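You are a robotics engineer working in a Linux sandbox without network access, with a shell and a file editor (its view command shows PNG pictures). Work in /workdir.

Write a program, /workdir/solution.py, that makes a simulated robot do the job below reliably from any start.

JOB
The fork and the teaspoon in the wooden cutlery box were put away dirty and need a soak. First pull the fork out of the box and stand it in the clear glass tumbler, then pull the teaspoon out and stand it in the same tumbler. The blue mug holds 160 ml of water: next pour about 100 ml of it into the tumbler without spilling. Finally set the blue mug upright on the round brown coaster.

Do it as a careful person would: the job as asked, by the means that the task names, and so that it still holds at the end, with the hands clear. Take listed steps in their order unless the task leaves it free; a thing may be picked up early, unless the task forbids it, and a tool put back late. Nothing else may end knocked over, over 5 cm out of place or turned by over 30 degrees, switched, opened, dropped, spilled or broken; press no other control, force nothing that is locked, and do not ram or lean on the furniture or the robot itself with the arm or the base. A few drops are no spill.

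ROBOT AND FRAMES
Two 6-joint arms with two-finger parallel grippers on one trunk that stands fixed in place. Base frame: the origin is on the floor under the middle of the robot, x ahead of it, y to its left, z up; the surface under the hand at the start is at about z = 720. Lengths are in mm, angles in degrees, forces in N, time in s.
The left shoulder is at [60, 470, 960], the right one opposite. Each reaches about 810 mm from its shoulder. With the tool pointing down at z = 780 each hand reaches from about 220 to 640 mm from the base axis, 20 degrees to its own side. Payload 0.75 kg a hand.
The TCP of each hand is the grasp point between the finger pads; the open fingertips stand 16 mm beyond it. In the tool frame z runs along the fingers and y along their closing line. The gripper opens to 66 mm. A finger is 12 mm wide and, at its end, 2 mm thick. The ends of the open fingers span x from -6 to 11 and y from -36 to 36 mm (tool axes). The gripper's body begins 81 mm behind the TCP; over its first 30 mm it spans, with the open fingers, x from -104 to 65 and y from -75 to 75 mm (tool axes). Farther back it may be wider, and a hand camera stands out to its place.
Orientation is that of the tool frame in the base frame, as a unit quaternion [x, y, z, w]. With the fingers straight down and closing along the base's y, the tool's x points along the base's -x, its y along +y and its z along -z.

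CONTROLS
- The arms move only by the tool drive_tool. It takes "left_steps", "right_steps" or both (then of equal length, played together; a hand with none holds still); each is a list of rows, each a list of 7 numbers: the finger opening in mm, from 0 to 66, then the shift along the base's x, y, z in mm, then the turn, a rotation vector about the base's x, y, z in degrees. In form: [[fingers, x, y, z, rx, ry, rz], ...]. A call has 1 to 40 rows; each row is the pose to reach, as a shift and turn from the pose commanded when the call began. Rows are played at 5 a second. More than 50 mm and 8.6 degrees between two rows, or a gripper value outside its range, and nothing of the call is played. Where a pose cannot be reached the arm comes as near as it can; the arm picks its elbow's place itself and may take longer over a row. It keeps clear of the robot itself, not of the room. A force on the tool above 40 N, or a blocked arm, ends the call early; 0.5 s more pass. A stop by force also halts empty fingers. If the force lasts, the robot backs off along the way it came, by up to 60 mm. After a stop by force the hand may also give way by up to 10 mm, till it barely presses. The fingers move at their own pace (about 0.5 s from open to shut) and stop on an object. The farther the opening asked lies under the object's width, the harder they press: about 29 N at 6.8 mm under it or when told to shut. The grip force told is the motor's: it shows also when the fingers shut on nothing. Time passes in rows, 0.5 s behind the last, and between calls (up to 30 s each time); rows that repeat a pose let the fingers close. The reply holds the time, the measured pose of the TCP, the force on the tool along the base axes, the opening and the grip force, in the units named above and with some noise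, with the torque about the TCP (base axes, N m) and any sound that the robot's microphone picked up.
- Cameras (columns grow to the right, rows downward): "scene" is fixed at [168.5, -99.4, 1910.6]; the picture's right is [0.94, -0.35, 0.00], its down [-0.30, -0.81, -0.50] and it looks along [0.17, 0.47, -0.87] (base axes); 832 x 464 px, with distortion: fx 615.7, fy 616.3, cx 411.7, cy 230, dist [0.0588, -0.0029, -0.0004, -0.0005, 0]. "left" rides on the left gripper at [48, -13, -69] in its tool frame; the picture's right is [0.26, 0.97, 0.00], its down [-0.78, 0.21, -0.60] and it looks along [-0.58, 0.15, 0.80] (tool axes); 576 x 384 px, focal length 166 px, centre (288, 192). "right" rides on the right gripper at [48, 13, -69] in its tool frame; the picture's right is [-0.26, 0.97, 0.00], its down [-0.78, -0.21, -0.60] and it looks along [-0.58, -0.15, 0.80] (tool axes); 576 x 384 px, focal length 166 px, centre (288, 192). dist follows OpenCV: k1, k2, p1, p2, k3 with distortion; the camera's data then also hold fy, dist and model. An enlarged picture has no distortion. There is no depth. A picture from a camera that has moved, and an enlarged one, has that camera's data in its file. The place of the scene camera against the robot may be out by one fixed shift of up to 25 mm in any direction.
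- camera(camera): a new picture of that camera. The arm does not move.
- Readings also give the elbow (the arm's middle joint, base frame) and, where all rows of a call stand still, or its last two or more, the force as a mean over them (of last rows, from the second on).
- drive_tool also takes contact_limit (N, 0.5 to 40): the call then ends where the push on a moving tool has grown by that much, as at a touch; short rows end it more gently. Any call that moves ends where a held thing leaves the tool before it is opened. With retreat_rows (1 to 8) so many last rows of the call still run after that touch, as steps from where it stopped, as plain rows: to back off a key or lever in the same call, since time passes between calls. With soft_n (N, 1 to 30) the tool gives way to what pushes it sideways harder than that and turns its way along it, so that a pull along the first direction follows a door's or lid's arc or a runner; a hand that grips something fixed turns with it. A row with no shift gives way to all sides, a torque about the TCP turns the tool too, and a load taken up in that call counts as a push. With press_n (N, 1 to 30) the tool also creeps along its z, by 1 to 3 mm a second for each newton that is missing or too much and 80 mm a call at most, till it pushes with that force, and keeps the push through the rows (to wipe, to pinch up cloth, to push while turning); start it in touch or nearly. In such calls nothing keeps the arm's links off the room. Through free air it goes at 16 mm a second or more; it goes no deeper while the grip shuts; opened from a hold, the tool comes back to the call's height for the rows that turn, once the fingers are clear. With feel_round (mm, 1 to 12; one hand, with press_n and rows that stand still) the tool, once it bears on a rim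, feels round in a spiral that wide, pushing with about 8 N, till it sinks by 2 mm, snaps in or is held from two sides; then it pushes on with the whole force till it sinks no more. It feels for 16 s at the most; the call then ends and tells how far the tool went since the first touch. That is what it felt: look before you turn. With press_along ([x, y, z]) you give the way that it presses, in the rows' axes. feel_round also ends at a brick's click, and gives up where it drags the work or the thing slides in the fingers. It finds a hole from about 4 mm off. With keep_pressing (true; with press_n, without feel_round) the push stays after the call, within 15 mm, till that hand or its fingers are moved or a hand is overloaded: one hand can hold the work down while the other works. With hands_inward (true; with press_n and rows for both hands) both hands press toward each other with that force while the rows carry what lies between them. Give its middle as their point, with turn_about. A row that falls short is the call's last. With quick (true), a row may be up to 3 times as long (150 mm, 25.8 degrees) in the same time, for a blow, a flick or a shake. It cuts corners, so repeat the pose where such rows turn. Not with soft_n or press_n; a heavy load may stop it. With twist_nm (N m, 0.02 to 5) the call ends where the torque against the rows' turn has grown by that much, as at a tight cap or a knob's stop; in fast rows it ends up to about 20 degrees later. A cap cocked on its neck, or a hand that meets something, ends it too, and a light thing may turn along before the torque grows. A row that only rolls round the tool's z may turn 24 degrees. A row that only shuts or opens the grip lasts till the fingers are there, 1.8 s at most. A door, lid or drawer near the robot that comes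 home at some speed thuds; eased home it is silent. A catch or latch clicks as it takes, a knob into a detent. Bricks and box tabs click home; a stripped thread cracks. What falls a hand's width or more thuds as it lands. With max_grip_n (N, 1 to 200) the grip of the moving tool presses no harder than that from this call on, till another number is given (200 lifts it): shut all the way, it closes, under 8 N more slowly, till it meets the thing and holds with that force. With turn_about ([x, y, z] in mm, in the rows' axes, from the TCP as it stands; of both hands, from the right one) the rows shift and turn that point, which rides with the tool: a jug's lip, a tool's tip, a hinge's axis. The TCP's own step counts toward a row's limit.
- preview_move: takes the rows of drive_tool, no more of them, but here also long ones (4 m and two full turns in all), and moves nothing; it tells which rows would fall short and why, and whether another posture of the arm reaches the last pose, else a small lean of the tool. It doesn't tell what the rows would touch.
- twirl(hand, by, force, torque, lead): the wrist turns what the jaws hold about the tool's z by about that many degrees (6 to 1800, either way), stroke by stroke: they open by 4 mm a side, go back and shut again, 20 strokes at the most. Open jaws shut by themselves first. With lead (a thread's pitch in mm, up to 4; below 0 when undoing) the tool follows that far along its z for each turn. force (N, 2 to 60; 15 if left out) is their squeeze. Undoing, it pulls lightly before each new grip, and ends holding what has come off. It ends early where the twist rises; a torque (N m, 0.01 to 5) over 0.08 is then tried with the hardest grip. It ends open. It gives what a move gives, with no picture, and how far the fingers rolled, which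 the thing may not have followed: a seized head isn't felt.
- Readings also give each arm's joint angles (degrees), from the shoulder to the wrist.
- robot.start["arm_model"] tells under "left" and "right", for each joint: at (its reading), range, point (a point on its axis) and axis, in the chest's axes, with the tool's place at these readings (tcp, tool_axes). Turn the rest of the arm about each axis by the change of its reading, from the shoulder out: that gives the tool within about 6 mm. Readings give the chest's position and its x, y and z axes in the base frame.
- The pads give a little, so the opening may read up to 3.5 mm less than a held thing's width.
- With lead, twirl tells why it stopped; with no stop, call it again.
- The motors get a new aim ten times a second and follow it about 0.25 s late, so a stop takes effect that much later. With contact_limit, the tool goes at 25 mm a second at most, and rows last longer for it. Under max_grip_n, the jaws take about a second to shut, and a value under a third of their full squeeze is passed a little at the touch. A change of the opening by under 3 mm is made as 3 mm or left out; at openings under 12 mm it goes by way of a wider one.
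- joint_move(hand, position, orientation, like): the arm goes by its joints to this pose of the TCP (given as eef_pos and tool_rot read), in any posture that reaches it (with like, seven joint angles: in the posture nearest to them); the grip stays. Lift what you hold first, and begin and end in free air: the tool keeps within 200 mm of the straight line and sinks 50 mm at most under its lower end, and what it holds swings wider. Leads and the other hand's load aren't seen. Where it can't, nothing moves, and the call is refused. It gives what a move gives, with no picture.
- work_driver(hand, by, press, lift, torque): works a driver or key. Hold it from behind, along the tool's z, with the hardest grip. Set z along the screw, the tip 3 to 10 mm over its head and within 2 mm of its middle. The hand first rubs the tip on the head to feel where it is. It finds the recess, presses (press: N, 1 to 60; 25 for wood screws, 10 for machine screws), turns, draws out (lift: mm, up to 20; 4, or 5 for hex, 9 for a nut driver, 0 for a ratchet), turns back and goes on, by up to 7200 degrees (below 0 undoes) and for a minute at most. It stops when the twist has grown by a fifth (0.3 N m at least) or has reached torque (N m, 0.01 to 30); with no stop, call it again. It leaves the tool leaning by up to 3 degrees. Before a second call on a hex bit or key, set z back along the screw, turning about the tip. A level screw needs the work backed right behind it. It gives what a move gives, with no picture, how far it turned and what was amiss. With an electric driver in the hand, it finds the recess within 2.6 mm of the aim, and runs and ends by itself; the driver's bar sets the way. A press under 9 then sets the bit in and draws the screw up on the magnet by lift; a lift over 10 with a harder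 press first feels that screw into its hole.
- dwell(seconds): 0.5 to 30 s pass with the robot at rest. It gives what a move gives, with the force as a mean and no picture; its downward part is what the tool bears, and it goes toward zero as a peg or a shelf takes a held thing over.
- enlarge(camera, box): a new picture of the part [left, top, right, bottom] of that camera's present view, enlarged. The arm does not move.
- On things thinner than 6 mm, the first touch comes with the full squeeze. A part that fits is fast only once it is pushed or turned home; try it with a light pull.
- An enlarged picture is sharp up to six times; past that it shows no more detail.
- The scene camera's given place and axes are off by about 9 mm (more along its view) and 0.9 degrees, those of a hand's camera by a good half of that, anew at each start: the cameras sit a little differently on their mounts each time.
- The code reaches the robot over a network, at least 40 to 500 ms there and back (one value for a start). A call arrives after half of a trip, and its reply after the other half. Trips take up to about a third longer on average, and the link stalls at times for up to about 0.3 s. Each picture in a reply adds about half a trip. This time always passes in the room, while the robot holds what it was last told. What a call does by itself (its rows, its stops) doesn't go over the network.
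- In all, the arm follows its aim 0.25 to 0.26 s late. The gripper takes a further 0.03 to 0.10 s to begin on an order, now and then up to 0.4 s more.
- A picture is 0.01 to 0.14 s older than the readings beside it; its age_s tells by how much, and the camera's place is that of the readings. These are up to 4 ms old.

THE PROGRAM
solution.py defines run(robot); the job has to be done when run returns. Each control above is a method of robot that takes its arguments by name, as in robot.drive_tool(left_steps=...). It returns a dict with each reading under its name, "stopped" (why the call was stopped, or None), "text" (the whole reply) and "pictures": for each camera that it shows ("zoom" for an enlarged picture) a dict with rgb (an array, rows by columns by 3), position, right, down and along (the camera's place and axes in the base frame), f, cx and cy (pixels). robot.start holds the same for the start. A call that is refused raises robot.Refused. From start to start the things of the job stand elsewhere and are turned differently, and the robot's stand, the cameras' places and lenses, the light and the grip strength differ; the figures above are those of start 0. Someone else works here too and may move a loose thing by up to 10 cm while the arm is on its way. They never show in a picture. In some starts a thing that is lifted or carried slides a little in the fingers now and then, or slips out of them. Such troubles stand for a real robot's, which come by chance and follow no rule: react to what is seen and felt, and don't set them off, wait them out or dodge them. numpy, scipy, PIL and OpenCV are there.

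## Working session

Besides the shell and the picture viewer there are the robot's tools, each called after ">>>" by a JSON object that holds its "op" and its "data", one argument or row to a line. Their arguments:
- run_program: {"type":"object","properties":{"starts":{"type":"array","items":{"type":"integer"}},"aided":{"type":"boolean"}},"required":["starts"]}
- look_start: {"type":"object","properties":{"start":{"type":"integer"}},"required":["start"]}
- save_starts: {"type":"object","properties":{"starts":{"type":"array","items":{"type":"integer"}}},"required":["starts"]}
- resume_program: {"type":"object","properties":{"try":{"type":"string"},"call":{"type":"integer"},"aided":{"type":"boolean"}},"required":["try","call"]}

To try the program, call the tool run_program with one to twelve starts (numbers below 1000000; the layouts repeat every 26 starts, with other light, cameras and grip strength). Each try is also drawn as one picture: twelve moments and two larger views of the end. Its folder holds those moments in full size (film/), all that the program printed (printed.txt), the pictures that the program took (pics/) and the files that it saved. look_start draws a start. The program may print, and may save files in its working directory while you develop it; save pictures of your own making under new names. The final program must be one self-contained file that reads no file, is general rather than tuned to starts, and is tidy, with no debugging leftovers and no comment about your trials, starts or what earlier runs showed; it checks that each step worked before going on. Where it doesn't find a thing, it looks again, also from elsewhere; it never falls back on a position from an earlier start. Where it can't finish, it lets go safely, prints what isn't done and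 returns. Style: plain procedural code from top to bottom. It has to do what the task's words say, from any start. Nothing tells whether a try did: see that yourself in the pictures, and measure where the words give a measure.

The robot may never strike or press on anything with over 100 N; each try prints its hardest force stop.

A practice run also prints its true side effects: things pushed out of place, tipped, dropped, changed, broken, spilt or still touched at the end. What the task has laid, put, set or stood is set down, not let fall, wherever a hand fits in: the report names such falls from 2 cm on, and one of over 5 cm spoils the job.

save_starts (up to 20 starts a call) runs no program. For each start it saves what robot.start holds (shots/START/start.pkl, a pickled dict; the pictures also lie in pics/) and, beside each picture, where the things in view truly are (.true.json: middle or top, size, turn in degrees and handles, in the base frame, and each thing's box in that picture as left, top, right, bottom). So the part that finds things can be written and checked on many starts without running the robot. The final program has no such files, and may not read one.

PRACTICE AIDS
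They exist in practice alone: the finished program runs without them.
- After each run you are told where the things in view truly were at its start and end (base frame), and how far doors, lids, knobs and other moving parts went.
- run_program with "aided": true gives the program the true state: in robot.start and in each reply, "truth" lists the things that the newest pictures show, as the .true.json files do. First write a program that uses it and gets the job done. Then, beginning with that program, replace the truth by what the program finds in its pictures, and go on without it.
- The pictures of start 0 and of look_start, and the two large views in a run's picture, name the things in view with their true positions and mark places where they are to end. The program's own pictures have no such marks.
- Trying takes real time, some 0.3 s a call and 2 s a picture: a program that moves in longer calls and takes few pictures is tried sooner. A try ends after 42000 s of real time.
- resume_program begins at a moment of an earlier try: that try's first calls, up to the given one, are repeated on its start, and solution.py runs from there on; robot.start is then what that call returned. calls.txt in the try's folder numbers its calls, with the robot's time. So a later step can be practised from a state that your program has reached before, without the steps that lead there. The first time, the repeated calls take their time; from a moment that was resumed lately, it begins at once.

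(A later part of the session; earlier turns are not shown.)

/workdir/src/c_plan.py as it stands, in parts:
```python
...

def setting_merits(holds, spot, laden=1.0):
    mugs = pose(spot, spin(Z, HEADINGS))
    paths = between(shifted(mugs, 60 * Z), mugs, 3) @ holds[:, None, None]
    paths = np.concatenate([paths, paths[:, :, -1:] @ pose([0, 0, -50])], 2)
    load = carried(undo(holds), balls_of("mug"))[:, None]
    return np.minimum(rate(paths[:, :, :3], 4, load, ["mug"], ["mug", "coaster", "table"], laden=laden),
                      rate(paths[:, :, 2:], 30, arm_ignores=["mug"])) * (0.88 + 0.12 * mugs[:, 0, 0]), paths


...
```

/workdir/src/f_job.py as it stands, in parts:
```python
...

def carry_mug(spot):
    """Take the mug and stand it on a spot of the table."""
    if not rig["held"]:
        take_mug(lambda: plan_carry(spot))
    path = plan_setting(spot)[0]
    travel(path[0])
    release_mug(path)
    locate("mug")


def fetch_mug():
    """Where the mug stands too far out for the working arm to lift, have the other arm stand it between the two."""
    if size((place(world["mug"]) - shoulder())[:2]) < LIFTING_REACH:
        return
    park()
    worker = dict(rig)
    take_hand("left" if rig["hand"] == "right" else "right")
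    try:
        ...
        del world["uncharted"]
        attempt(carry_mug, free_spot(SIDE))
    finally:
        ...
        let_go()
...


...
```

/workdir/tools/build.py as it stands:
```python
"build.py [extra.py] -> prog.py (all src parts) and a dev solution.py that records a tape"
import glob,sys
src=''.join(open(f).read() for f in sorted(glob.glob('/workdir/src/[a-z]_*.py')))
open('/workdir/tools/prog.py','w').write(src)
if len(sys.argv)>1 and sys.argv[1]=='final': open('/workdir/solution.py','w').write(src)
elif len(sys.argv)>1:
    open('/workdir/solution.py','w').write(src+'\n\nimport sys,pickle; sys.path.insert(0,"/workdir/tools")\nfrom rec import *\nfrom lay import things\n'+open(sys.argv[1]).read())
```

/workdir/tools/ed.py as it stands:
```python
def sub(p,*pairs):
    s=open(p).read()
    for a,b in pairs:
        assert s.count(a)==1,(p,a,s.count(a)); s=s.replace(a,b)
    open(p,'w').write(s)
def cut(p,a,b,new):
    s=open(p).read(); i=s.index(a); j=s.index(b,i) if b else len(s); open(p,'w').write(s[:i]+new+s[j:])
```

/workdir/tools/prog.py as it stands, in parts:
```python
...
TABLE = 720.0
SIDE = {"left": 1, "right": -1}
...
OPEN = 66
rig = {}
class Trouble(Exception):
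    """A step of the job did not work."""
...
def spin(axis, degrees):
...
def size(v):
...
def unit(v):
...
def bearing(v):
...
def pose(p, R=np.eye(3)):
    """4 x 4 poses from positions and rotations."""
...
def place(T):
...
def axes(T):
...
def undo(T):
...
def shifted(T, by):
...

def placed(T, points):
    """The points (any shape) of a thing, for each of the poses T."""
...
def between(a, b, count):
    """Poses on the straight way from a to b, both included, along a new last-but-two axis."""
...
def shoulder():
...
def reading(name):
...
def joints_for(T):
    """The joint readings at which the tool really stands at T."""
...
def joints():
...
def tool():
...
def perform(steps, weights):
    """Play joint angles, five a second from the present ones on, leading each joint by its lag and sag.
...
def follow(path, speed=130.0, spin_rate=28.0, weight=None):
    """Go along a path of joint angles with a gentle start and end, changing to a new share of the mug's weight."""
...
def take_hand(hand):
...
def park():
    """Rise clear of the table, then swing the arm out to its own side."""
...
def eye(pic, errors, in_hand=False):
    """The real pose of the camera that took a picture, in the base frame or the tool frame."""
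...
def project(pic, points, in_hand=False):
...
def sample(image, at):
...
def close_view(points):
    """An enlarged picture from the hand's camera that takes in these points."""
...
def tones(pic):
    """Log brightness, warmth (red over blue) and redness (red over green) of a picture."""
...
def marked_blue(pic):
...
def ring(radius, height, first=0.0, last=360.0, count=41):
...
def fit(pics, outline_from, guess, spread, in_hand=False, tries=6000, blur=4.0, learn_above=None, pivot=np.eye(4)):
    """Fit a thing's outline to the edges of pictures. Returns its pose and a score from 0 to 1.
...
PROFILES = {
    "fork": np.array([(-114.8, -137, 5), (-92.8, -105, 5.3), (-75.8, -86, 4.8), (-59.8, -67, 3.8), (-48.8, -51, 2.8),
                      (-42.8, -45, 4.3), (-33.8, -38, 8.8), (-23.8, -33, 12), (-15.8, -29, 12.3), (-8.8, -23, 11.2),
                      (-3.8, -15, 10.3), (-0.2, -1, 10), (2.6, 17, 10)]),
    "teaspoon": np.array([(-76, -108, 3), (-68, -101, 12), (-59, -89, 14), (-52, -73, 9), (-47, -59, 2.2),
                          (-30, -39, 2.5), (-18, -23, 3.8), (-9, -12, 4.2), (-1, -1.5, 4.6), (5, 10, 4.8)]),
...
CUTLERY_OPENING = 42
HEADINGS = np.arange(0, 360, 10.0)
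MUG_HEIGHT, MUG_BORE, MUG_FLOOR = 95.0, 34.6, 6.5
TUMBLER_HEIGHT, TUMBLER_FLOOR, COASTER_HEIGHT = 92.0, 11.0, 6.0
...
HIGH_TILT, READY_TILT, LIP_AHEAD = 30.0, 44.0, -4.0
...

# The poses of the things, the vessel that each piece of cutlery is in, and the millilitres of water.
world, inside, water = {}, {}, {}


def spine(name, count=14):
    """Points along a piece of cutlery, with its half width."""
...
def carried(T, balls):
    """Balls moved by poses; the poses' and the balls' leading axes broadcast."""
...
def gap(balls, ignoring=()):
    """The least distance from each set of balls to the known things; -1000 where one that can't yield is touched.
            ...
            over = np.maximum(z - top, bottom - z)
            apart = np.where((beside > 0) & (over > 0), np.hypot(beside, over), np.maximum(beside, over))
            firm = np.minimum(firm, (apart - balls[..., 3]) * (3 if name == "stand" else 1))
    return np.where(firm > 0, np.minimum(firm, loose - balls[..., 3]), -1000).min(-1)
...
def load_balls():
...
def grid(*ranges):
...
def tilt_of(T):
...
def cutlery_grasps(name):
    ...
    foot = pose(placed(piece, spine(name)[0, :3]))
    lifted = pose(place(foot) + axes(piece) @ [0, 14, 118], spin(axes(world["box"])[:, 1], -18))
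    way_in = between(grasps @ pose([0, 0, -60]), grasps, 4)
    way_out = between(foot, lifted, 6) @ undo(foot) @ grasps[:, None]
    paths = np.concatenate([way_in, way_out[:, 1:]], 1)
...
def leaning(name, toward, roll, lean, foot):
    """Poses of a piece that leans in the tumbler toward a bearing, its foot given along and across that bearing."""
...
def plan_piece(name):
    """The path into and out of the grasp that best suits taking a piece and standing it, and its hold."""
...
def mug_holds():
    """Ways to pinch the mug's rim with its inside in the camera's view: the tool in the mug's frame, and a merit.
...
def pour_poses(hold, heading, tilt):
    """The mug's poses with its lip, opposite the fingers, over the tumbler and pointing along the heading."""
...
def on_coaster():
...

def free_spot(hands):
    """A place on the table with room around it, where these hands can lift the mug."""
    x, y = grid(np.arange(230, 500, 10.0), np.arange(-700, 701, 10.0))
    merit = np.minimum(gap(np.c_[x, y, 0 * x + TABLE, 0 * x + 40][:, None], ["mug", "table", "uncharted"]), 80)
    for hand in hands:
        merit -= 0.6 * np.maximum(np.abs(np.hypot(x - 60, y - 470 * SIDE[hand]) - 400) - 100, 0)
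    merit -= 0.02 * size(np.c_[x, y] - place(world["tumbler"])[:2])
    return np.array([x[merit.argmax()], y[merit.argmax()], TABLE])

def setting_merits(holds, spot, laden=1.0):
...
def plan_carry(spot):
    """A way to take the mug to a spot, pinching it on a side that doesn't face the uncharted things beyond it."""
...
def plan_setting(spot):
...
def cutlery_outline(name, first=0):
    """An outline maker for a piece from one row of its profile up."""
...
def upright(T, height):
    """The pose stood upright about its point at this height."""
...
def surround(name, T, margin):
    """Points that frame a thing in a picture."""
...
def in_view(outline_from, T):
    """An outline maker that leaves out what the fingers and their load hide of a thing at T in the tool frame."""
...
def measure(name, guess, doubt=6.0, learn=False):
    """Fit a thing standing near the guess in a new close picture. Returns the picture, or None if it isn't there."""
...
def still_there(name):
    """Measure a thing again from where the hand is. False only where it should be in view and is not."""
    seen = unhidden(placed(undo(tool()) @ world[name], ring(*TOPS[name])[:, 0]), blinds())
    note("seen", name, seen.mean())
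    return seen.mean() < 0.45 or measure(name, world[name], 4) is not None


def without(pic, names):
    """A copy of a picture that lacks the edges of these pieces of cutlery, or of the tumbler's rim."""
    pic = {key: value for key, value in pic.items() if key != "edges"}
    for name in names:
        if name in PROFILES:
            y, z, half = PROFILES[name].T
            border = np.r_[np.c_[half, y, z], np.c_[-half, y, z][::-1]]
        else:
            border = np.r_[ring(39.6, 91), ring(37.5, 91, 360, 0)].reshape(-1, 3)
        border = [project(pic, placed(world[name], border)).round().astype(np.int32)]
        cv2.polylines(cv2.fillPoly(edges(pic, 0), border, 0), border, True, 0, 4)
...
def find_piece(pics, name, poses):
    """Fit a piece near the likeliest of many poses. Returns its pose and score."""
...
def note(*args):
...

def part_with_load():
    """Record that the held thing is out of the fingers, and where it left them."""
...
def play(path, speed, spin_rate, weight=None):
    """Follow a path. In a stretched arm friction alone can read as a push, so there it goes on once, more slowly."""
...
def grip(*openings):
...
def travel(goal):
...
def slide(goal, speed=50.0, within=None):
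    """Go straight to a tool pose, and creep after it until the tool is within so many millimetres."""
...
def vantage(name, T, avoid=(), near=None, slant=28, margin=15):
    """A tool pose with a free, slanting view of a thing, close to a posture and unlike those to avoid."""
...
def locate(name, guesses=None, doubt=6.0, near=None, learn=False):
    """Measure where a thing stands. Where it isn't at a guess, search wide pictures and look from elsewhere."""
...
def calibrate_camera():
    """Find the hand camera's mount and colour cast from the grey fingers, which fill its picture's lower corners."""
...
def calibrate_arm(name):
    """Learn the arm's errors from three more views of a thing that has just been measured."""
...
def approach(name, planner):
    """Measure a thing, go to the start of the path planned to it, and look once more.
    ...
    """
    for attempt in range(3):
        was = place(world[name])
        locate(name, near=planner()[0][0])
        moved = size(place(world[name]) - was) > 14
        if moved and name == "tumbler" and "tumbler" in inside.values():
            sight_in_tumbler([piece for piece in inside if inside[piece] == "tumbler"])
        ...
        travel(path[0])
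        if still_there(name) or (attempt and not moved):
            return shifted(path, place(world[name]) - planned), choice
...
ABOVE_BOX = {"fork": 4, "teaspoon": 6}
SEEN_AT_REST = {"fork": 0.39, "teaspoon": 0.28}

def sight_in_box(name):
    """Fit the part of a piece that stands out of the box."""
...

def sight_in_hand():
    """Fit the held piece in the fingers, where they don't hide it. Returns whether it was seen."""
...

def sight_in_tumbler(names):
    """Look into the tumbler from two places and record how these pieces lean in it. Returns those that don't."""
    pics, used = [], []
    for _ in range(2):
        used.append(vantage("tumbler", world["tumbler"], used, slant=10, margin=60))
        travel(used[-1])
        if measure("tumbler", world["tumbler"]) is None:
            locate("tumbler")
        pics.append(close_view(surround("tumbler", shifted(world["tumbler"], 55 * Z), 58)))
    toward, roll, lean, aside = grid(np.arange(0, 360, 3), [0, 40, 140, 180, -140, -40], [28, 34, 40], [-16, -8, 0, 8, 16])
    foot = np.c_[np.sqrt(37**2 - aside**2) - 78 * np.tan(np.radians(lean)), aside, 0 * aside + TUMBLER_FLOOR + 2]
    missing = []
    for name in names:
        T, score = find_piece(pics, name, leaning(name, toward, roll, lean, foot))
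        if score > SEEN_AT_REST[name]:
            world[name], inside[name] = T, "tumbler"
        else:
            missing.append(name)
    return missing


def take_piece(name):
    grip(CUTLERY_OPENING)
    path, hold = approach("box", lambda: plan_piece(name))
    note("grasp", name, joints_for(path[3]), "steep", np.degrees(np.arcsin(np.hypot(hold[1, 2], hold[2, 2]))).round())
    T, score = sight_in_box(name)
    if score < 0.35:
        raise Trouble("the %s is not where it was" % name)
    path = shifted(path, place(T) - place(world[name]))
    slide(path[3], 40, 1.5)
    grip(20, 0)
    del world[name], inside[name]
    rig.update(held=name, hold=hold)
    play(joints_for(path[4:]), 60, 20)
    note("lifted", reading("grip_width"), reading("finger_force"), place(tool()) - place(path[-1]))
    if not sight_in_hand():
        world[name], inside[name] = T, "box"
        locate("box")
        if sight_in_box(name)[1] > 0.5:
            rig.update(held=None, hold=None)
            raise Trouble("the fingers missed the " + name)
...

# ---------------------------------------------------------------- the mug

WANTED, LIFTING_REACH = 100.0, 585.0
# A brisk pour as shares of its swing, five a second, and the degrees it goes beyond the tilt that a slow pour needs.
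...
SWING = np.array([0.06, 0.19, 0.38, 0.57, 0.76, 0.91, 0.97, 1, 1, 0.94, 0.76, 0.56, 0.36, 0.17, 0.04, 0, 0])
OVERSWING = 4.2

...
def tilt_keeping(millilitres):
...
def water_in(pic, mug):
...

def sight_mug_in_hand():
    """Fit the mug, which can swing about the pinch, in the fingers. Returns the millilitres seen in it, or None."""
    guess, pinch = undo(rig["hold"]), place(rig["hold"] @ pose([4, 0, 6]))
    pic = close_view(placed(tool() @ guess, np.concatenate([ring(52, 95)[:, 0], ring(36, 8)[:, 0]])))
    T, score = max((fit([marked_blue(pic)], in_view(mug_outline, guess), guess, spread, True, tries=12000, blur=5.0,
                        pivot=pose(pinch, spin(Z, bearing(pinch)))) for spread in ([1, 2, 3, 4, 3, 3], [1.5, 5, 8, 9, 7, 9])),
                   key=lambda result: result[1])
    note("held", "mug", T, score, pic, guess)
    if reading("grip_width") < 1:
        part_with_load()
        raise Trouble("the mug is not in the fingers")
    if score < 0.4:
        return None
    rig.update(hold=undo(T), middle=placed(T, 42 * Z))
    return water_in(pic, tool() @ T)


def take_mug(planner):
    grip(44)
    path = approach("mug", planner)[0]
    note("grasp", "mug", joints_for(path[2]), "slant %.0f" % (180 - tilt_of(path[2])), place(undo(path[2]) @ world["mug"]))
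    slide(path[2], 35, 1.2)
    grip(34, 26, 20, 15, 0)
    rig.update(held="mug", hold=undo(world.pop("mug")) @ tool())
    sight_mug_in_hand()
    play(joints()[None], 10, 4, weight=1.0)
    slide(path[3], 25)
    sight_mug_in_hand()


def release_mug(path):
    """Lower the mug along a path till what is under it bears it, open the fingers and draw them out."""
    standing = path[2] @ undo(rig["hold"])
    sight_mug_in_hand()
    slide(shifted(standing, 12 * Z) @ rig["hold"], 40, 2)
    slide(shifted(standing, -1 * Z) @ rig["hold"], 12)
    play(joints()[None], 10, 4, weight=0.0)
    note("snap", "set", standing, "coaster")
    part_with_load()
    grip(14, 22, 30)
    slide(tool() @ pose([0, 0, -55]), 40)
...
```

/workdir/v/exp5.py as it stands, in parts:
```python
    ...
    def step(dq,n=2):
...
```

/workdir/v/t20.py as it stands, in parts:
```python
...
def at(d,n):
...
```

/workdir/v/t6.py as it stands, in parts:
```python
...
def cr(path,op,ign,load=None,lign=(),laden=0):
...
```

View /workdir/v/a.png

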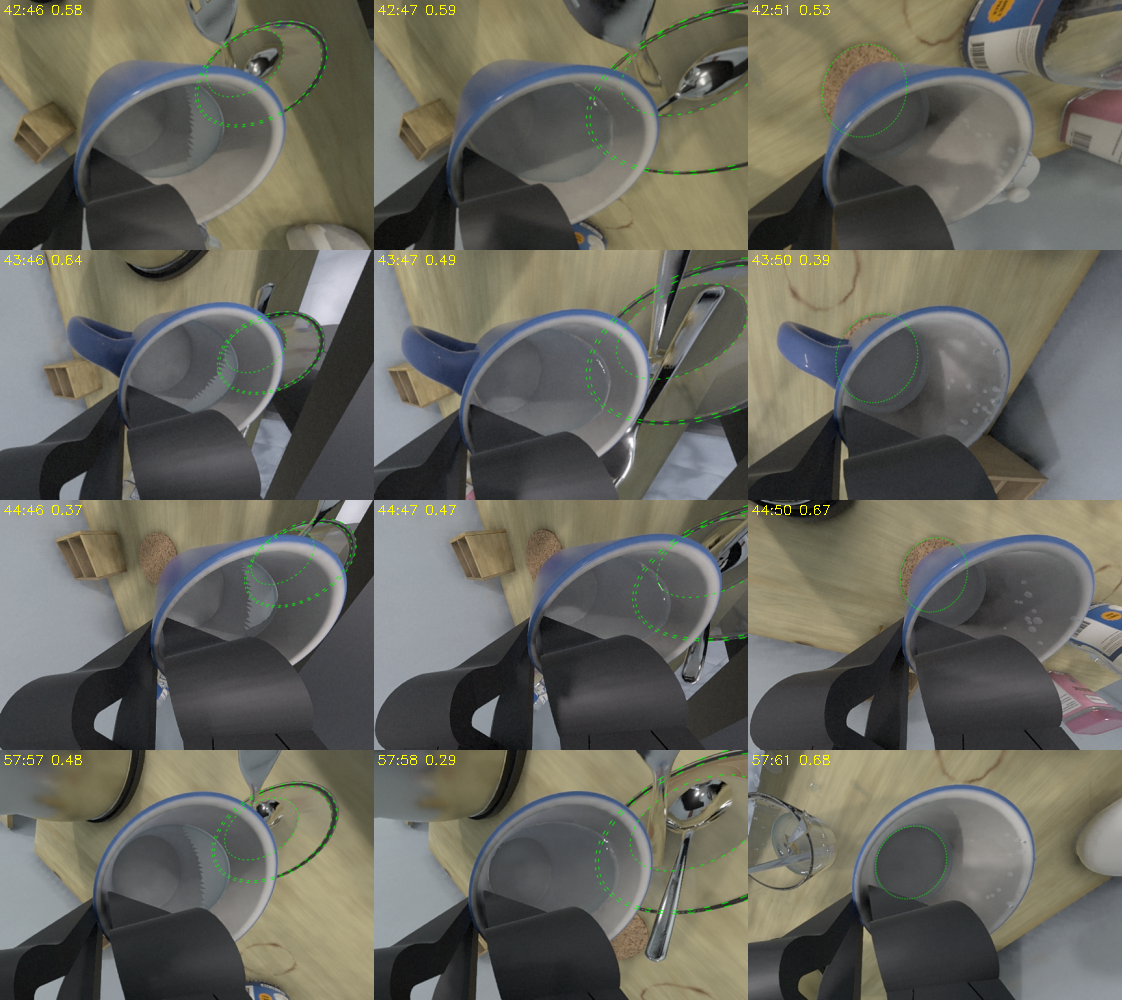

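```bash
cd /workdir
cat > v/t36.py <<'E'
import sys,glob,re; sys.path.insert(0,'v')
from t20 import *
def arc(viewer): return ring(50,4,bearing(viewer)-100,bearing(viewer)+100,51)
for d in sorted(glob.glob('runs/03[23]_start*')):
    ns=[int(l.split()[0]) for l in open(d+'/log.txt') if 'measure mug' in l]; out=[]
    for n in (ns[-1],ns[-2],ns[0]):
        pic=at(d[5:],n); g=shifted(upright(pic['T'],94),-6*Z)
        T,s=fit([pic],arc,g,[5,5,2,.6,.6,.01],tries=4000)
        v=bearing(place(undo(g)@eye(pic,rig['errors'])))
        red=[np.median(sample(tones(pic),project(pic,placed(T,ring(r,4,v-90,v+90)[:,0])))[:,2]) for r in (45,60)]
        out.append('%.2f off %.0f red %.2f'%(s,size((place(T)-place(g))[:2]),red[0]-red[1]))
    print(d[5:],out)
E
python3 v/t36.py
```

```text
032_start27 ['0.65 off 16 red -0.02', '0.49 off 15 red -0.02', '0.23 off 15 red -0.10']
032_start30 ['0.64 off 3 red 0.16', '0.55 off 17 red -0.03', '0.17 off 15 red -0.08']
032_start37 ['0.74 off 0 red 0.14', '0.62 off 18 red -0.02', '0.27 off 13 red -0.04']
032_start50 ['0.73 off 4 red 0.15', '0.38 off 11 red -0.02', '0.38 off 14 red -0.11']
033_start32 ['0.76 off 2 red 0.15', '0.42 off 14 red -0.06', '0.35 off 14 red -0.07']
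033_start33 ['0.74 off 1 red 0.16', '0.52 off 22 red -0.10', '0.35 off 15 red -0.07']
033_start35 ['0.53 off 3 red 0.15', '0.51 off 21 red -0.06', '0.34 off 14 red -0.05']
033_start36 ['0.71 off 3 red 0.15', '0.56 off 20 red -0.04', '0.34 off 15 red -0.11']
033_start38 ['0.75 off 2 red 0.15', '0.58 off 15 red -0.03', '0.29 off 15 red -0.18']
033_start41 ['0.56 off 2 red 0.14', '0.39 off 14 red -0.11', '0.26 off 16 red -0.18']
033_start42 ['0.71 off 5 red 0.16', '0.54 off 21 red -0.05', '0.42 off 15 red -0.05']
033_start43 ['0.49 off 4 red 0.14', '0.58 off 15 red -0.07', '0.32 off 15 red -0.10']
033_start44 ['0.74 off 3 red 0.16', '0.62 off 20 red -0.10', '0.36 off 15 red -0.04']
033_start57 ['0.72 off 1 red 0.14', '0.66 off 15 red -0.02', '0.41 off 14 red -0.12']
```

```bash
cd /workdir && cp -r src src_ctx6 && cat > v/e1.py <<'E'
import sys; sys.path.insert(0,'tools')
from ed import *
sub('src/c_plan.py',
('''def free_spot(hands):
    """A place on the table with room around it, where these hands can lift the mug."""
    x, y = grid(np.arange(230, 500, 10.0), np.arange(-700, 701, 10.0))
    merit = np.minimum(gap(np.c_[x, y, 0 * x + TABLE, 0 * x + 40][:, None], ["mug", "table", "uncharted"]), 80)
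    for hand in hands:
        merit -= 0.6 * np.maximum(np.abs(np.hypot(x - 60, y - 470 * SIDE[hand]) - 400) - 100, 0)
    merit -= 0.02 * size(np.c_[x, y] - place(world["tumbler"])[:2])
''','''def shared_spot():
    """A place on the table with room around it, where either hand can lift the mug."""
    x, y = grid(np.arange(240, 400, 10.0), np.arange(-150, 151, 10.0))
    room = gap(np.c_[x, y, 0 * x + TABLE, 0 * x + 40][:, None], ["mug", "table", "uncharted"])
    merit = np.minimum(room, 80) - sum(0.6 * np.maximum(np.hypot(x - 60, y - 470 * side) - 500, 0) for side in (1, -1))
'''),
('''# The poses of the things, the vessel that each piece of cutlery is in, and the millilitres of water.
world, inside, water = {}, {}, {}
''','''# The poses of the things, the vessel that each piece of cutlery is in, the poses through which each thing was
# last lifted, and the millilitres of water.
world, inside, lifted, water = {}, {}, {}, {}
'''),
('''    lifted = pose(place(foot) + axes(piece) @ [0, 14, 118], spin(axes(world["box"])[:, 1], -18))
''','''    free = pose(place(foot) + axes(piece) @ [0, 14, 118], spin(axes(world["box"])[:, 1], -18))
'''),('between(foot, lifted, 6)','between(foot, free, 6)'))

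sub('src/d_find.py',
('''    note("seen", name, seen.mean())
    return seen.mean() < 0.45 or measure(name, world[name], 4) is not None
''','''    note("seen", name, seen.mean())
    return seen.mean() < (0.3 if name == "tumbler" else 0.45) or measure(name, world[name], 4) is not None


def coaster_under_mug(pic):
    """Whether a picture shows the coaster's brown edge evenly around the near side of the mug's foot."""
    foot = shifted(world["mug"], -COASTER_HEIGHT * Z)
    toward = bearing(place(undo(foot) @ eye(pic, rig["errors"])))
    within, edge, beyond = (ring(radius, 4, toward - 95, toward + 95, 51) for radius in (45, 50, 60))
    T = fit([pic], lambda viewer: edge, foot, [5, 5, 2, 0.6, 0.6, 0.01], tries=4000)[0]
    redness = [np.median(sample(tones(pic), project(pic, placed(T, arc[:, 0])))[:, 2]) for arc in (within, beyond)]
    note("off", size((place(T) - place(foot))[:2]), redness[0] - redness[1])
    return redness[0] > redness[1] + 0.06 and size((place(T) - place(foot))[:2]) < 13
'''))

cut('src/f_job.py','def sight_in_box(name):','def sight_in_hand():','''def sight_in_box(name, spread=(2.5, 2, 2, 1.5, 2, 2.5)):
    """Fit the part of a piece that stands out of the box. Returns its pose and the fit's score."""
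    guess = world[name]
    frame = np.concatenate([spine(name)[6:, :3] + [x, 0, z] for x in (-35, 35) for z in (-20, 20)])
    pic = close_view(placed(guess, frame))
    T, score = fit([pic], in_view(cutlery_outline(name, ABOVE_BOX[name]), undo(tool()) @ guess), guess, spread,
                   tries=round(2400 * spread[0]))
    note("piece", name, T, score, pic, guess)
    return T, score


''')
cut('src/f_job.py','def sight_in_tumbler(names):','# ---------------------------------------------------------------- the mug','''def sight_in_tumbler(names):
    """Record how these pieces lean in the tumbler, seen from two places or else four. Returns those that don't."""
    toward, roll, lean, aside = grid(np.arange(0, 360, 3), [0, 40, 140, 180, -140, -40], [28, 34, 40],
                                     [-16, -8, 0, 8, 16])
    foot = np.c_[np.sqrt(37**2 - aside**2) - 78 * np.tan(np.radians(lean)), aside, 0 * aside + TUMBLER_FLOOR + 2]
    missing, pics, used = list(names), [], []
    while missing and len(pics) < 4:
        for _ in range(2):
            used.append(vantage("tumbler", world["tumbler"], used, slant=10, margin=60))
            travel(used[-1])
            if measure("tumbler", world["tumbler"]) is None:
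                locate("tumbler")
            pics.append(close_view(surround("tumbler", shifted(world["tumbler"], 55 * Z), 58)))
        for name in list(missing):
            T, score = find_piece(pics[-2:], name, leaning(name, toward, roll, lean, foot))
            if score > SEEN_AT_REST[name]:
                world[name], inside[name] = T, "tumbler"
                missing.remove(name)
    return missing


def take_piece(name):
    grip(CUTLERY_OPENING)
    path, hold = approach("box", lambda: plan_piece(name))
    note("grasp", name, joints_for(path[3]), "steep", np.degrees(np.arcsin(np.hypot(hold[1, 2], hold[2, 2]))).round())
    T, score = sight_in_box(name)
    if score < 0.42:
        other, better = sight_in_box(name, (9, 4, 4, 3, 6, 15))
        if better > max(0.42, score + 0.1):
            world[name] = other
            raise Trouble("the %s has shifted in the box" % name)
    if score < 0.35:
        raise Trouble("the %s is not in the box" % name)
    path = shifted(path, place(T) - place(world[name]))
    slide(path[3], 40, 1.5)
    grip(20, 0)
    take_on(name, hold, path[3:])
    play(joints_for(path[4:]), 60, 20)
    note("lifted", reading("grip_width"), reading("finger_force"), place(tool()) - place(path[-1]))
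    if not sight_in_hand():
        world[name], inside[name] = T, "box"
        locate("box")
        if sight_in_box(name)[1] > 0.5:
            rig.update(held=None, hold=None)
            raise Trouble("the fingers missed the " + name)
        take_on(name, hold, path[3:])


def release_piece():
    part_with_load()
    grip(14, 24, 36)
    slide(tool() @ pose([0, 0, -60]), 50)
    grip(OPEN)


def stand_piece(name):
    """Take a piece, stand it in the tumbler and see that it stays there. One that slipped out is looked for first."""
    if not rig["held"] and name not in inside and sight_in_tumbler([name]):
        world[name], inside[name] = lifted[name][0], "box"
    if inside.get(name) == "tumbler":
        return
    if not rig["held"]:
        take_piece(name)
    path = approach("tumbler", plan_stand)[0]
    foot = spine(name)[0, :3]
    planned = placed(path @ undo(rig["hold"]), foot)
    sight_in_hand()
    path = shifted(path, planned - placed(path @ undo(rig["hold"]), foot))
    note("stand", name, joints_for(path[-1]))
    play(joints_for(path[:-1]), 50, 20)
    slide(path[-1], 35, 2.5)
    note("snap", "down", world["tumbler"], "tumbler")
    sight_in_hand()
    if not still_there("tumbler") or apart(tool() @ undo(rig["hold"]) @ pose(foot), world["tumbler"]) > 48:
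        play(joints_for(path[::-1]), 50, 20)
        raise Trouble("the %s went past the tumbler" % name)
    release_piece()
    if name in sight_in_tumbler([piece for piece in PROFILES if piece == name or inside.get(piece) == "tumbler"]):
        raise Trouble("the %s does not stand in the tumbler" % name)


''')
sub('src/f_job.py',('OVERSWING = 4.2','OVERSWING = 4.45'))
cut('src/f_job.py','def sight_mug_in_hand():',None,'''def sight_mug_in_hand():
    """Fit the mug in the fingers, where it can swing and slide. Returns the millilitres seen in it, or None."""
    guess, pinch = undo(rig["hold"]), place(rig["hold"] @ pose([4, 0, 6]))
    pic = close_view(placed(tool() @ guess, np.concatenate([ring(52, 95)[:, 0], ring(36, 8)[:, 0]])))
    if reading("grip_width") < 1:
        part_with_load()
        raise Trouble("the mug is not in the fingers")
    fits, blue = [], marked_blue(pic)
    for slid, spread in ((0, [1, 2, 3, 4, 3, 3]), (0, [1.5, 5, 8, 9, 7, 9]), (20, [1, 3, 8, 4, 3, 3])):
        start = guess @ pose(-slid * Z)
        fits.append(fit([blue], in_view(mug_outline, start), start, spread, True, tries=12000, blur=5.0,
                        pivot=pose(pinch, spin(Z, bearing(pinch)))))
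    T, score = max(fits, key=lambda result: result[1])
    note("held", "mug", T, score, pic, guess)
    if score < 0.4:
        return None
    rig.update(hold=undo(T), middle=placed(T, 42 * Z))
    return water_in(pic, tool() @ T)


def check_hold():
    """Put the mug back, to be taken anew, once its rim has slid close to the fingertips."""
    if place(rig["hold"])[2] > MUG_HEIGHT - 4:
        put_back()
        raise Trouble("the mug slid in the fingers")


def take_mug(planner):
    grip(44)
    path = approach("mug", planner)[0]
    note("grasp", "mug", joints_for(path[2]), "slant %.0f" % (180 - tilt_of(path[2])), place(undo(path[2]) @ world["mug"]))
    slide(path[2], 35, 1.2)
    grip(34, 26, 20, 15, 0)
    take_on("mug", undo(world["mug"]) @ tool(), shifted(tool(), np.outer([0, 50], Z)))
    sight_mug_in_hand()
    play(joints()[None], 10, 4, weight=1.0)
    slide(path[3], 25)
    sight_mug_in_hand()
    check_hold()


def release_mug(standing):
    """Lower the mug to a pose till what is under it bears it, open the fingers and draw them out."""
    sight_mug_in_hand()
    slide(shifted(standing, 12 * Z) @ rig["hold"], 40, 2)
    slide(shifted(standing, -1 * Z) @ rig["hold"], 12)
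    play(joints()[None], 10, 4, weight=0.0)
    note("snap", "set", standing, "coaster")
    part_with_load()
    grip(14, 22, 30)
    slide(tool() @ pose([0, 0, -55]), 40)
    grip(OPEN)


def put_back():
    """Return the held thing, if there is one, to where it was taken from."""
    if not rig["held"]:
        return
    way = lifted[rig["held"]]
    above = way[-1] @ rig["hold"]
    (travel if apart(above, tool()) > 25 else slide)(above)
    if rig["held"] == "mug":
        release_mug(way[0])
    else:
        play(joints_for(way[::-1] @ rig["hold"]), 50, 20)
        release_piece()


def hand_mug_over():
    spot = shared_spot()
    if not rig["held"]:
        take_mug(lambda: plan_carry(spot))
    path = plan_setting(spot)[0]
    travel(path[0])
    release_mug(path[2] @ undo(rig["hold"]))
    locate("mug")


def fetch_mug():
    """Where the mug stands too far out for the working arm to lift, have the other arm stand it between the two."""
    if apart(world["mug"], pose(shoulder())) < LIFTING_REACH:
        return
    park()
    worker = dict(rig)
    take_hand("left" if rig["hand"] == "right" else "right")
    try:
        world["uncharted"] = world["table"]
        calibrate_camera()
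        locate("mug", doubt=18, learn=True)
        calibrate_arm("mug")
        del world["uncharted"]
        attempt(hand_mug_over)
    finally:
        world.pop("uncharted", None)
        clear_hand()
        rig.update(worker, readings=rig["readings"])
    locate("mug", doubt=12)


def pour():
    """Take the mug and pour the wanted amount in a brisk swing, with another if the water line tells of too little."""
    if "full" not in water:
        water["full"] = water_in(locate("mug"), world["mug"]) or FILLING
    if water["poured"] > WANTED - LEEWAY:
        return
    if not rig["held"]:
        fetch_mug()
        take_mug(plan_mug)
    heading = HEADINGS[approach("tumbler", plan_pour)[1]]

    def tilted(tilts):
        return joints_for(pour_poses(rig["hold"], heading, np.array(tilts)) @ rig["hold"])

    sight_mug_in_hand()
    check_hold()
    play(tilted(np.linspace(HIGH_TILT, READY_TILT, 6)), 45, 10)
    note("pour", heading, tilted([READY_TILT, 75]).round().tolist())
    sight_mug_in_hand()
    for _ in range(3):
        play(tilted([READY_TILT]), 20, 8)
        topping_up = (WANTED - water["poured"]) / 8 if water["poured"] > LEEWAY else 0
        peak = min(tilt_keeping(water["full"] - WANTED) + OVERSWING + topping_up, 79)
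        steps = np.vstack([joints(), tilted(READY_TILT + SWING * (peak - READY_TILT))])
        if perform(steps, np.ones(len(steps))):
            play(steps[-1:], 90, 28)
        left = sight_mug_in_hand()
        water["poured"] = water["full"] - left if left else WANTED
        note("poured", peak, water)
        note("snap", "poured", world["tumbler"], "tumbler")
        if water["poured"] > WANTED - LEEWAY:
            break
    play(tilted(np.linspace(READY_TILT, HIGH_TILT, 6)), 45, 10)


def set_mug_down():
    """Set the mug on the coaster, with a new hold if this one won't reach, and see that it stands in its middle."""
    if rig["held"] and setting_merits(rig["hold"][None], on_coaster(), 0.4)[0].max() < 10:
        put_back()
    if not rig["held"]:
        take_mug(lambda: plan_carry(on_coaster()))
    check_hold()
    path = approach("coaster", lambda: plan_setting(on_coaster()))[0]
    release_mug(path[2] @ undo(rig["hold"]))
    pic = locate("mug")
    left = water_in(pic, world["mug"])
    if left:
        water["poured"] = water["full"] - left
    if not coaster_under_mug(pic):
        raise Trouble("the mug does not stand in the middle of the coaster")


# ---------------------------------------------------------------- the job

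def check_result():
    missing = sight_in_tumbler(PROFILES)
    if missing:
        raise Trouble("the %s is no longer seen in the tumbler" % missing[0])
    if abs(water["poured"] - WANTED) > 20:
        raise Trouble("%.0f ml were poured instead of %.0f" % (water["poured"], WANTED))


def back_off():
    """Draw empty fingers back from whatever they are near, or raise what they hold."""
    if rig["held"]:
        rise = np.clip(TABLE + 125 - carried(tool(), load_balls())[:, 2].min(), 0, 45 if rig["held"] == "mug" else 120)
        goal = shifted(tool(), rise * (Z + 0.15 * unit(shoulder() - place(tool()))))
    else:
        grip(max(rig["opening"], 30))
        goal = tool() @ pose([0, 0, -55 * (tool()[2, 3] < TABLE + 190)])
    stopped = follow(joints_for(between(tool(), goal, 6)), 40)
    if stopped and "left the tool" in stopped and rig["held"]:
        part_with_load()


def attempt(step, *things):
    """Do a step of the job, going on from wherever it had got to when it meets trouble."""
    for _ in range(5):
        try:
            return step(*things)
        except (Trouble, rig["robot"].Refused) as trouble:
            print("Trying again: %s." % trouble)
            note("retry", trouble)
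            back_off()
    return step(*things)


def clear_hand():
    """Put back what the hand still holds and take the arm away from the table."""
    try:
        attempt(put_back)
        attempt(park)
    except (Trouble, rig["robot"].Refused) as trouble:
        print("The %s hand could not be cleared: %s." % (rig["hand"], trouble))


def run(robot):
    rig.update(robot=robot, readings=robot.start)
    water.clear()
    water["poured"] = 0.0
    to_do = ["stand the fork", "stand the teaspoon", "pour the water", "set the mug on the coaster", "confirm the result"]
    try:
        attempt(chart_table)
        attempt(fetch_mug)
        attempt(stand_piece, "fork")
        to_do.pop(0)
        attempt(stand_piece, "teaspoon")
        to_do.pop(0)
        attempt(pour)
        to_do.pop(0)
        attempt(set_mug_down)
        to_do.pop(0)
        check_result()
        print("The job is done: about %.0f ml were poured." % water["poured"])
    except (Trouble, robot.Refused) as trouble:
        print("Stopping, since %s. Not done: %s." % (trouble, ", ".join(to_do)))
        note("stop", trouble)
        back_off()
    clear_hand()
''')
sub('src/f_job.py',('WANTED, LIFTING_REACH = 100.0, 585.0','FILLING, WANTED, LEEWAY = 160.0, 100.0, 14.0\nLIFTING_REACH = 585.0'),
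('''        was = place(world[name])
        locate(name, near=planner()[0][0])
        moved = size(place(world[name]) - was) > 14
''','''        was = world[name]
        locate(name, near=planner()[0][0])
        moved = apart(world[name], was) > 14
'''),('for attempt in range(3):','for again in range(3):'),('(attempt and not moved)','(again and not moved)'))
sub('src/a_arm.py',('def placed(T, points):','''def apart(a, b):
    """The level distance between two poses."""
    return size((place(a) - place(b))[..., :2])


def placed(T, points):'''))
sub('src/c_plan.py',('''            apart = np.where((beside > 0) & (over > 0), np.hypot(beside, over), np.maximum(beside, over))
            firm = np.minimum(firm, (apart - balls''','''            away = np.where((beside > 0) & (over > 0), np.hypot(beside, over), np.maximum(beside, over))
            firm = np.minimum(firm, (away - balls'''))
sub('src/e_moves.py',('def part_with_load():','''def take_on(name, hold, way_up):
    """Record that a thing is in the fingers, with the tool at hold in its frame, and the tool's way up with it."""
    del world[name]
    inside.pop(name, None)
    lifted[name] = way_up @ undo(hold)
    rig.update(held=name, hold=hold)


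def part_with_load():'''))
E
python3 v/e1.py && python3 tools/build.py v/dev.py && python3 -m pyflakes tools/prog.py; cat v/t6.py | head -50
```

```text
import sys,time; sys.path.insert(0,'tools')
from dbg import *
def setup(s):
    W=layout(s); take_hand('left' if s==0 else 'right'); world.clear(); inside.clear()
    rig['lens']=pickle.load(open('/workdir/runs/024_start%d/01_survey.pkl'%(0 if s==0 else 3),'rb'))['lens']
    if s==24: W['kettle']=(378,-316,0)
    P=lambda n,yaw=0:pose([*W[n][:2],720],spin(Z,yaw))
    f=P('fork',W['teaspoon'][2]+91); world['box']=world['wall']=f@pose([24,-23,0]); world['table']=world['stand']=pose([0,0,720])
    for n in('tumbler','coaster','kettle'):
        if n in W: world[n]=P(n)
    if 'coffee jar' in W: world['jar']=P('coffee jar')
    world['mug']=P('mug',W['mug'][2])
    for n in PROFILES: world[n]=world['box']@pose(IN_BOX[n]); inside[n]='box'
    world["arms"] = world['table']
    if size((place(world["mug"]) - shoulder())[:2]) > LIFTING_REACH:
        spot=free_spot(SIDE); w=dict(rig); take_hand('left'); path,i=plan_carry(spot); hold=mug_holds()[0][i]; m,p=setting_merits(hold[None],spot)
        print('  fetch',place(world['mug']),spot,'pinch',place(path[2])-place(world['mug']),'slant %.0f'%(180-tilt_of(path[2])),joints_for(path[2]).round(),joints_for(p[0,m.argmax(),2]).round(),HEADINGS[m.argmax()])
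        rig.update(w); world['mug']=pose(spot,spin(Z,HEADINGS[m.argmax()]))
def cr(path,op,ign,load=None,lign=(),laden=0):
    q=joints_for(path); c=gap(arm_balls(path,op),ign).min()
    if load is not None: c=min(c,gap(carried(path,load),lign).min())
    return '%2.0f/%2.0f'%(min(c,99),np.minimum(q-LOWEST-laden*LADEN,HIGHEST-q).min())
if __name__=='__main__':
  for s in map(int,sys.argv[1:]) if sys.argv[1:] else range(26):
    if s in(13,23): continue
    setup(s); t=time.time(); out='%2d'%s
    try:
      for n in PROFILES:
        wi,hold=plan_piece(n); out+=' | %s g%s v%.1f'%(n[:4],cr(wi,42,[n]),unhidden(placed(undo(hold), spine(n)[:, :3]), finger_balls(3)).mean()); world.pop(n); inside.pop(n)
        sm,paths=stand_merits(n,hold[None]); j=sm.argmax(); R=STAND_ROLLS[n]
        out+=' s%s lean%4d/%4d'%(cr(paths[0,j],36,[n]),j//len(R)*15,R[j%len(R)])
        world[n]=leaning(n,j//len(R)*15,180*(abs(R[j%len(R)])>90),40,[-29,0,13])
      hold=mug_plans()[0][1]; pm,pp=pour_merits(hold[None]); sm,sp=setting_merits(hold[None],on_coaster()); load=carried(undo(hold),balls_of('mug'))
      out+=' | mug g%s sl%3.0f pour %s hd%4d set %s'%(cr(taking_paths(hold),44,['mug'],laden=1),np.degrees(np.arccos(-hold[2,2]+-1e-9))*np.sign(place(undo(hold))[1])*-SIDE[rig['hand']],cr(pp[0,pm.argmax()],4,['mug'],load,['mug','tumbler'],1),HEADINGS[pm.argmax()],cr(sp[0,sm.argmax(),:3],4,['mug'],load,['mug','coaster','table'],1))
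      print(out,joints_for(pp[0,pm.argmax(),-1]).round(),'%.1fs'%(time.time()-t))
    except Trouble as e: print(out,e)
python3.13: No module named pyflakes
```

```bash
cd /workdir && cat > v/e2.py <<'E'
import sys; sys.path.insert(0,'tools')
from ed import *
sub('src/f_job.py',('''    if not rig["held"] and name not in inside and sight_in_tumbler([name]):
        world[name], inside[name] = lifted[name][0], "box"
    if inside.get(name) == "tumbler":
        return
''','''    if not rig["held"] and name not in inside:
        if apart(world[name], world["tumbler"]) < 180 and not sight_in_tumbler([name]):
            return
        world[name], inside[name] = lifted[name][0], "box"
'''),('''    (travel if apart(above, tool()) > 25 else slide)(above)
''','''    if apart(above, tool()) > 25:
        travel(above)
'''))
sub('v/t6.py',('free_spot(SIDE)','shared_spot()'),("      print(out,joints_for(pp","""      if setting_merits(hold[None],on_coaster(),.4)[0].max()<16:
        path,i=plan_carry(on_coaster()); h=mug_holds()[0][i]; out+=' REGRIP slant %.0f take %s set %.0f'%(180-tilt_of(path[2]),cr(path,44,['mug'],laden=1),setting_merits(h[None],on_coaster(),.4)[0].max())
      print(out,joints_for(pp"""))
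E
python3 v/e2.py && python3 tools/build.py v/dev.py && python3 v/t6.py | cut -c1-230
```

```text
 0 | fork g36/21 v0.9 s29/26 lean 330/   0 | teas g15/18 v0.8 s25/17 lean 120/ 135 | mug g55/18 sl  0 pour 33/18 hd  50 set 55/35 [   7.   26.  121.  -43.  102. -107.] 5.2s
  fetch [312.1 123.3 720. ] [250.   0. 720.] pinch [ -9.5 -34.   75. ] slant 0 [-57.  33.  95.  -0.  52. 137.] [-64.  40.  82.   0.  58. -24.] 0.0
 1 | fork g33/ 3 v0.5 s32/20 lean 225/  30 | teas g11/ 5 v0.1 s26/19 lean  45/ 180 | mug g38/22 sl  0 pour 30/16 hd 130 set 55/-51 REGRIP slant 20 take 41/15 set 42 [ 76.  36. 100. -55. 104.  49.] 3.8s
 2 | fork g38/24 v0.9 s55/39 lean  75/   0 | teas g15/17 v0.6 s16/14 lean 255/  70 | mug g39/32 sl  0 pour 29/12 hd 170 set 55/15 [ 72.  12. 153. -94.  76.  69.] 5.5s
  fetch [353. 107. 720.] [250.  10. 720.] pinch [-35.2  -3.3  75. ] slant 0 [ -55.   33.   96.    0.   52. -152.] [-63.  40.  81.   0.  59.  -3.] 110.0
 3 | fork g36/11 v0.5 s55/ 3 lean 225/ 150 | teas g13/ 9 v0.4 s28/20 lean 105/ 135 | mug g18/10 sl  0 pour 21/33 hd 160 set 38/20 [ 80.  32. 108. -75.  87.  46.] 5.6s
 4 | fork g38/20 v0.9 s31/18 lean 240/   0 | teas g16/16 v0.8 s24/37 lean  90/   0 | mug g55/11 sl  0 pour 33/32 hd 160 set 54/29 [ 79.  20. 133. -76.  84.  59.] 6.4s
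  fetch [276.3 132.2 720. ] [250.  20. 720.] pinch [-20.6 -28.7  75. ] slant 0 [-62.  28. 104.  -0.  48. 152.] [-63.  38.  86.   0.  56. -13.] 0.0
 5 | fork g36/13 v0.5 s51/19 lean 225/  30 | teas g 9/ 8 v0.4 s27/36 lean  75/  35 | mug g26/18 sl  0 pour 33/19 hd 140 set 32/ 5 [ 75.  43.  85. -65. 101.  39.] 4.5s
 6 | fork g37/13 v0.9 s19/12 lean 300/  30 | teas g16/15 v0.6 s28/28 lean 120/   0 | mug g39/26 sl  0 pour 19/22 hd 180 set 51/16 [  65.   18.  138. -108.   69.   62.] 6.3s
 7 | fork g37/19 v0.6 s55/40 lean  90/   0 | teas g17/15 v0.5 s24/12 lean  45/ 180 | mug g52/10 sl  0 pour 16/27 hd 170 set 35/23 [ 73.  18. 138. -92.  76.  61.] 9.0s
 8 | fork g35/15 v0.5 s25/26 lean 195/   0 | teas g13/15 v0.4 s21/25 lean 345/ 180 | mug g54/17 sl-10 pour 32/ 6 hd 260 set 24/-51 [ 20.  36. 101.  98.  69. -37.] 3.2s
 9 | fork g38/21 v0.9 s35/24 lean 240/   0 | teas g16/17 v0.8 s24/25 lean  75/   0 | mug g52/19 sl  0 pour 33/33 hd 160 set 55/15 [ 84.  24. 126. -72.  87.  55.] 7.0s
10 | fork g38/16 v0.8 s55/26 lean 225/  30 | teas g12/14 v0.5 s29/28 lean  75/   0 | mug g40/16 sl 10 pour 37/25 hd 150 set 50/20 [ 70.  35. 104. -68.  95.  42.] 9.3s
11 | fork g36/26 v0.9 s40/15 lean 255/   0 | teas g15/21 v0.8 s25/33 lean  90/ 135 | mug g55/24 sl  0 pour 34/25 hd 170 set 37/28 [ 90.  17. 140. -77.  83.  62.] 8.6s
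12 | fork g38/23 v0.4 s39/16 lean 240/ 150 | teas g16/16 v0.8 s27/32 lean 120/   0 | mug g55/14 sl  0 pour 24/29 hd 170 set 41/15 [ 67.  20. 133. -96.  74.  58.] 11.0s
  fetch [249.8  95.7 720. ] [250.   0. 720.] pinch [ 16.2 -31.4  75. ] slant 0 [-63.  34.  94.  -0.  53.  88.] [-64.  40.  82.   0.  58. -24.] 0.0
14 | fork g36/16 v0.6 s42/17 lean 240/  30 | teas g17/14 v0.5 s27/20 lean  30/ 180 | mug g29/15 sl  0 pour 31/13 hd 330 set 41/16 [ 33.  42.  88.  63. 102. 129.] 7.5s
15 | fork g38/21 v0.9 s40/23 lean 225/   0 | teas g16/16 v0.8 s27/19 lean  60/   0 | mug g38/26 sl  0 pour 31/26 hd 140 set 44/14 [ 76.  27. 118. -62.  94.  54.] 4.5s
16 | fork g38/21 v0.8 s55/28 lean 240/   0 | teas g16/15 v0.6 s26/39 lean   0/ 180 | mug g28/17 sl -0 pour 32/30 hd 290 set 39/10 [ 37.  25. 124.  99.  71. -53.] 5.2s
17 | fork g36/16 v0.6 s35/22 lean 225/  30 | teas g17/15 v0.5 s27/41 lean  75/ 135 | mug g55/ 6 sl 10 pour 31/28 hd 160 set 55/ 6 [ 83.  25. 124. -65.  92.  53.] 4.5s
18 | fork g38/20 v0.9 s37/21 lean 240/  30 | teas g16/17 v0.8 s23/28 lean 105/ 135 | mug g49/25 sl  0 pour 33/33 hd 160 set 39/34 [ 87.  22. 130. -70.  87.  58.] 4.2s
19 | fork g38/25 v0.9 s20/28 lean 210/  30 | teas g15/16 v0.8 s27/20 lean  60/   0 | mug g37/29 sl 10 pour 29/25 hd 150 set 47/17 [ 75.  29. 117. -63.  95.  49.] 9.7s
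20 | fork g36/15 v0.4 s27/ 4 lean 240/ 180 | teas g17/14 v0.5 s29/37 lean 105/   0 | mug g44/23 sl  0 pour 24/23 hd 170 set 48/-29 [  52.   23.  126. -109.   66.   56.] 4.1s
21 | fork g38/15 v0.8 s55/15 lean  45/   0 | teas g16/14 v0.6 s19/31 lean  90/  35 | mug g40/ 9 sl  0 pour 30/20 hd 140 set 35/18 [ 81.  32. 107. -58. 100.  51.] 4.5s
22 | fork g38/16 v0.8 s55/37 lean  75/   0 | teas g12/15 v0.5 s29/16 lean 270/  70 | mug g44/ 9 sl  0 pour 28/32 hd 170 set 38/23 [ 70.  22. 128. -93.  75.  55.] 6.9s
  fetch [267.7 133.  720. ] [250.   0. 720.] pinch [ 28.  -21.6  75. ] slant 0 [-57.  30. 101.  -0.  49.  69.] [-64.  40.  82.   0.  58. -24.] 0.0
24 | fork g36/14 v0.4 s27/21 lean  75/   0 | teas g17/ 5 v0.5 s19/38 lean 120/   0 | mug g47/ 2 sl  0 pour 25/28 hd 180 set 33/-51 REGRIP slant 36 take -5/29 set 10 [ 71.  29. 115. -98.  69.  48.] 3.5s
25 | fork g37/17 v0.6 s13/13 lean 240/   0 | teas g17/16 v0.5 s19/20 lean   0/ 180 | mug g37/35 sl  0 pour 26/ 5 hd 320 set 29/ 0 [ 24.  52.  68.  66. 106. 140.] 5.3s
```

```bash
cd /workdir && grep "grasp mug\|snap set" runs/032_start50/log.txt | cut -c1-130; cat > v/e3.py <<'E'
import sys; sys.path.insert(0,'tools')
from ed import *
cut('src/c_plan.py','def shared_spot():','def setting_merits','''def free_spot(hands):
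    """A place on the table with room around it, where these hands can lift the mug."""
    x, y = grid(np.arange(240, 500, 10.0), np.arange(-700, 701, 10.0))
    merit = np.minimum(gap(np.c_[x, y, 0 * x + TABLE, 0 * x + 40][:, None], ["mug", "table", "uncharted"]), 80)
    for hand in hands:
        merit -= 0.6 * np.maximum(np.abs(np.hypot(x - 60, y - 470 * SIDE[hand]) - 400) - 100, 0)
    merit -= 0.02 * size(np.c_[x, y] - place(world["tumbler"])[:2])
    return np.array([x[merit.argmax()], y[merit.argmax()], TABLE])


''')
sub('src/f_job.py',('''def hand_mug_over():
    spot = shared_spot()
''','''def carry_mug(spot):
    """Take the mug and stand it on a spot of the table."""
'''),('attempt(hand_mug_over)','attempt(carry_mug, free_spot(SIDE))'),
('''max() < 10:
        put_back()
''','''max() < 10:
        carry_mug(free_spot([rig["hand"]]))
'''))
sub('v/t6.py',('shared_spot()','free_spot(SIDE)'),("        path,i=plan_carry(on_coaster());","        sp=free_spot(['right']); m,_=setting_merits(hold[None],sp,.4); world['mug']=pose(sp,spin(Z,HEADINGS[m.argmax()])); out+=' %s %d'%(sp,HEADINGS[m.argmax()])\n        path,i=plan_carry(on_coaster());"))
E
python3 v/e3.py && python3 tools/build.py v/dev.py && python3 v/t6.py 1 24 3 5 14| cut -c1-260 | sed 's/.*| mug/mug/'
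```

```text
 22 c75 t134 grasp mug [-57.7  30.7  99.1   1.1  51.   82.3] slant 0 [  1.  -35.3  75. ]
 25 c95 t171 snap set [279.4  21.  803.5] w 4.2
 60 c201 t359 grasp mug [  73.1   43.1   74.7   -8.    56.9 -121.9] slant 10 [-14.   34.8  76.2]
 70 c234 t422 snap set [238.   28.4 804.1] w 5.8
 74 c248 t447 grasp mug [54.2 37.1 93.2 44.6 59.8 62.7] slant 36 [-53.2  33.5  65.2]
 78 c270 t493 snap set [450.   29.9 817.2] w 6.4
  fetch [312.1 123.3 720. ] [250.   0. 720.] pinch [ -9.5 -34.   75. ] slant 0 [-57.  33.  95.  -0.  52. 137.] [-64.  40.  82.   0.  58. -24.] 0.0
mug g38/22 sl  0 pour 30/16 hd 130 set 55/-51 [ 400. -210.  720.] 10 REGRIP slant 20 take 33/15 set 43 [ 76.  36. 100. -55. 104.  49.] 3.3s
  fetch [267.7 133.  720. ] [250.   0. 720.] pinch [ 28.  -21.6  75. ] slant 0 [-57.  30. 101.  -0.  49.  69.] [-64.  40.  82.   0.  58. -24.] 0.0
mug g47/ 2 sl  0 pour 25/28 hd 180 set 33/-51 [250. -10. 720.] 0 REGRIP slant 36 take  3/31 set 10 [ 71.  29. 115. -98.  69.  48.] 5.2s
  fetch [353. 107. 720.] [250.  10. 720.] pinch [-35.2  -3.3  75. ] slant 0 [ -55.   33.   96.    0.   52. -152.] [-63.  40.  81.   0.  59.  -3.] 110.0
mug g18/10 sl  0 pour 21/33 hd 160 set 38/20 [ 80.  32. 108. -75.  87.  46.] 7.2s
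  fetch [276.3 132.2 720. ] [250.  20. 720.] pinch [-20.6 -28.7  75. ] slant 0 [-62.  28. 104.  -0.  48. 152.] [-63.  38.  86.   0.  56. -13.] 0.0
mug g26/18 sl  0 pour 33/19 hd 140 set 32/ 5 [ 75.  43.  85. -65. 101.  39.] 5.3s
  fetch [249.8  95.7 720. ] [250.   0. 720.] pinch [ 16.2 -31.4  75. ] slant 0 [-63.  34.  94.  -0.  53.  88.] [-64.  40.  82.   0.  58. -24.] 0.0
mug g29/15 sl  0 pour 31/13 hd 330 set 41/16 [ 33.  42.  88.  63. 102. 129.] 8.4s
```

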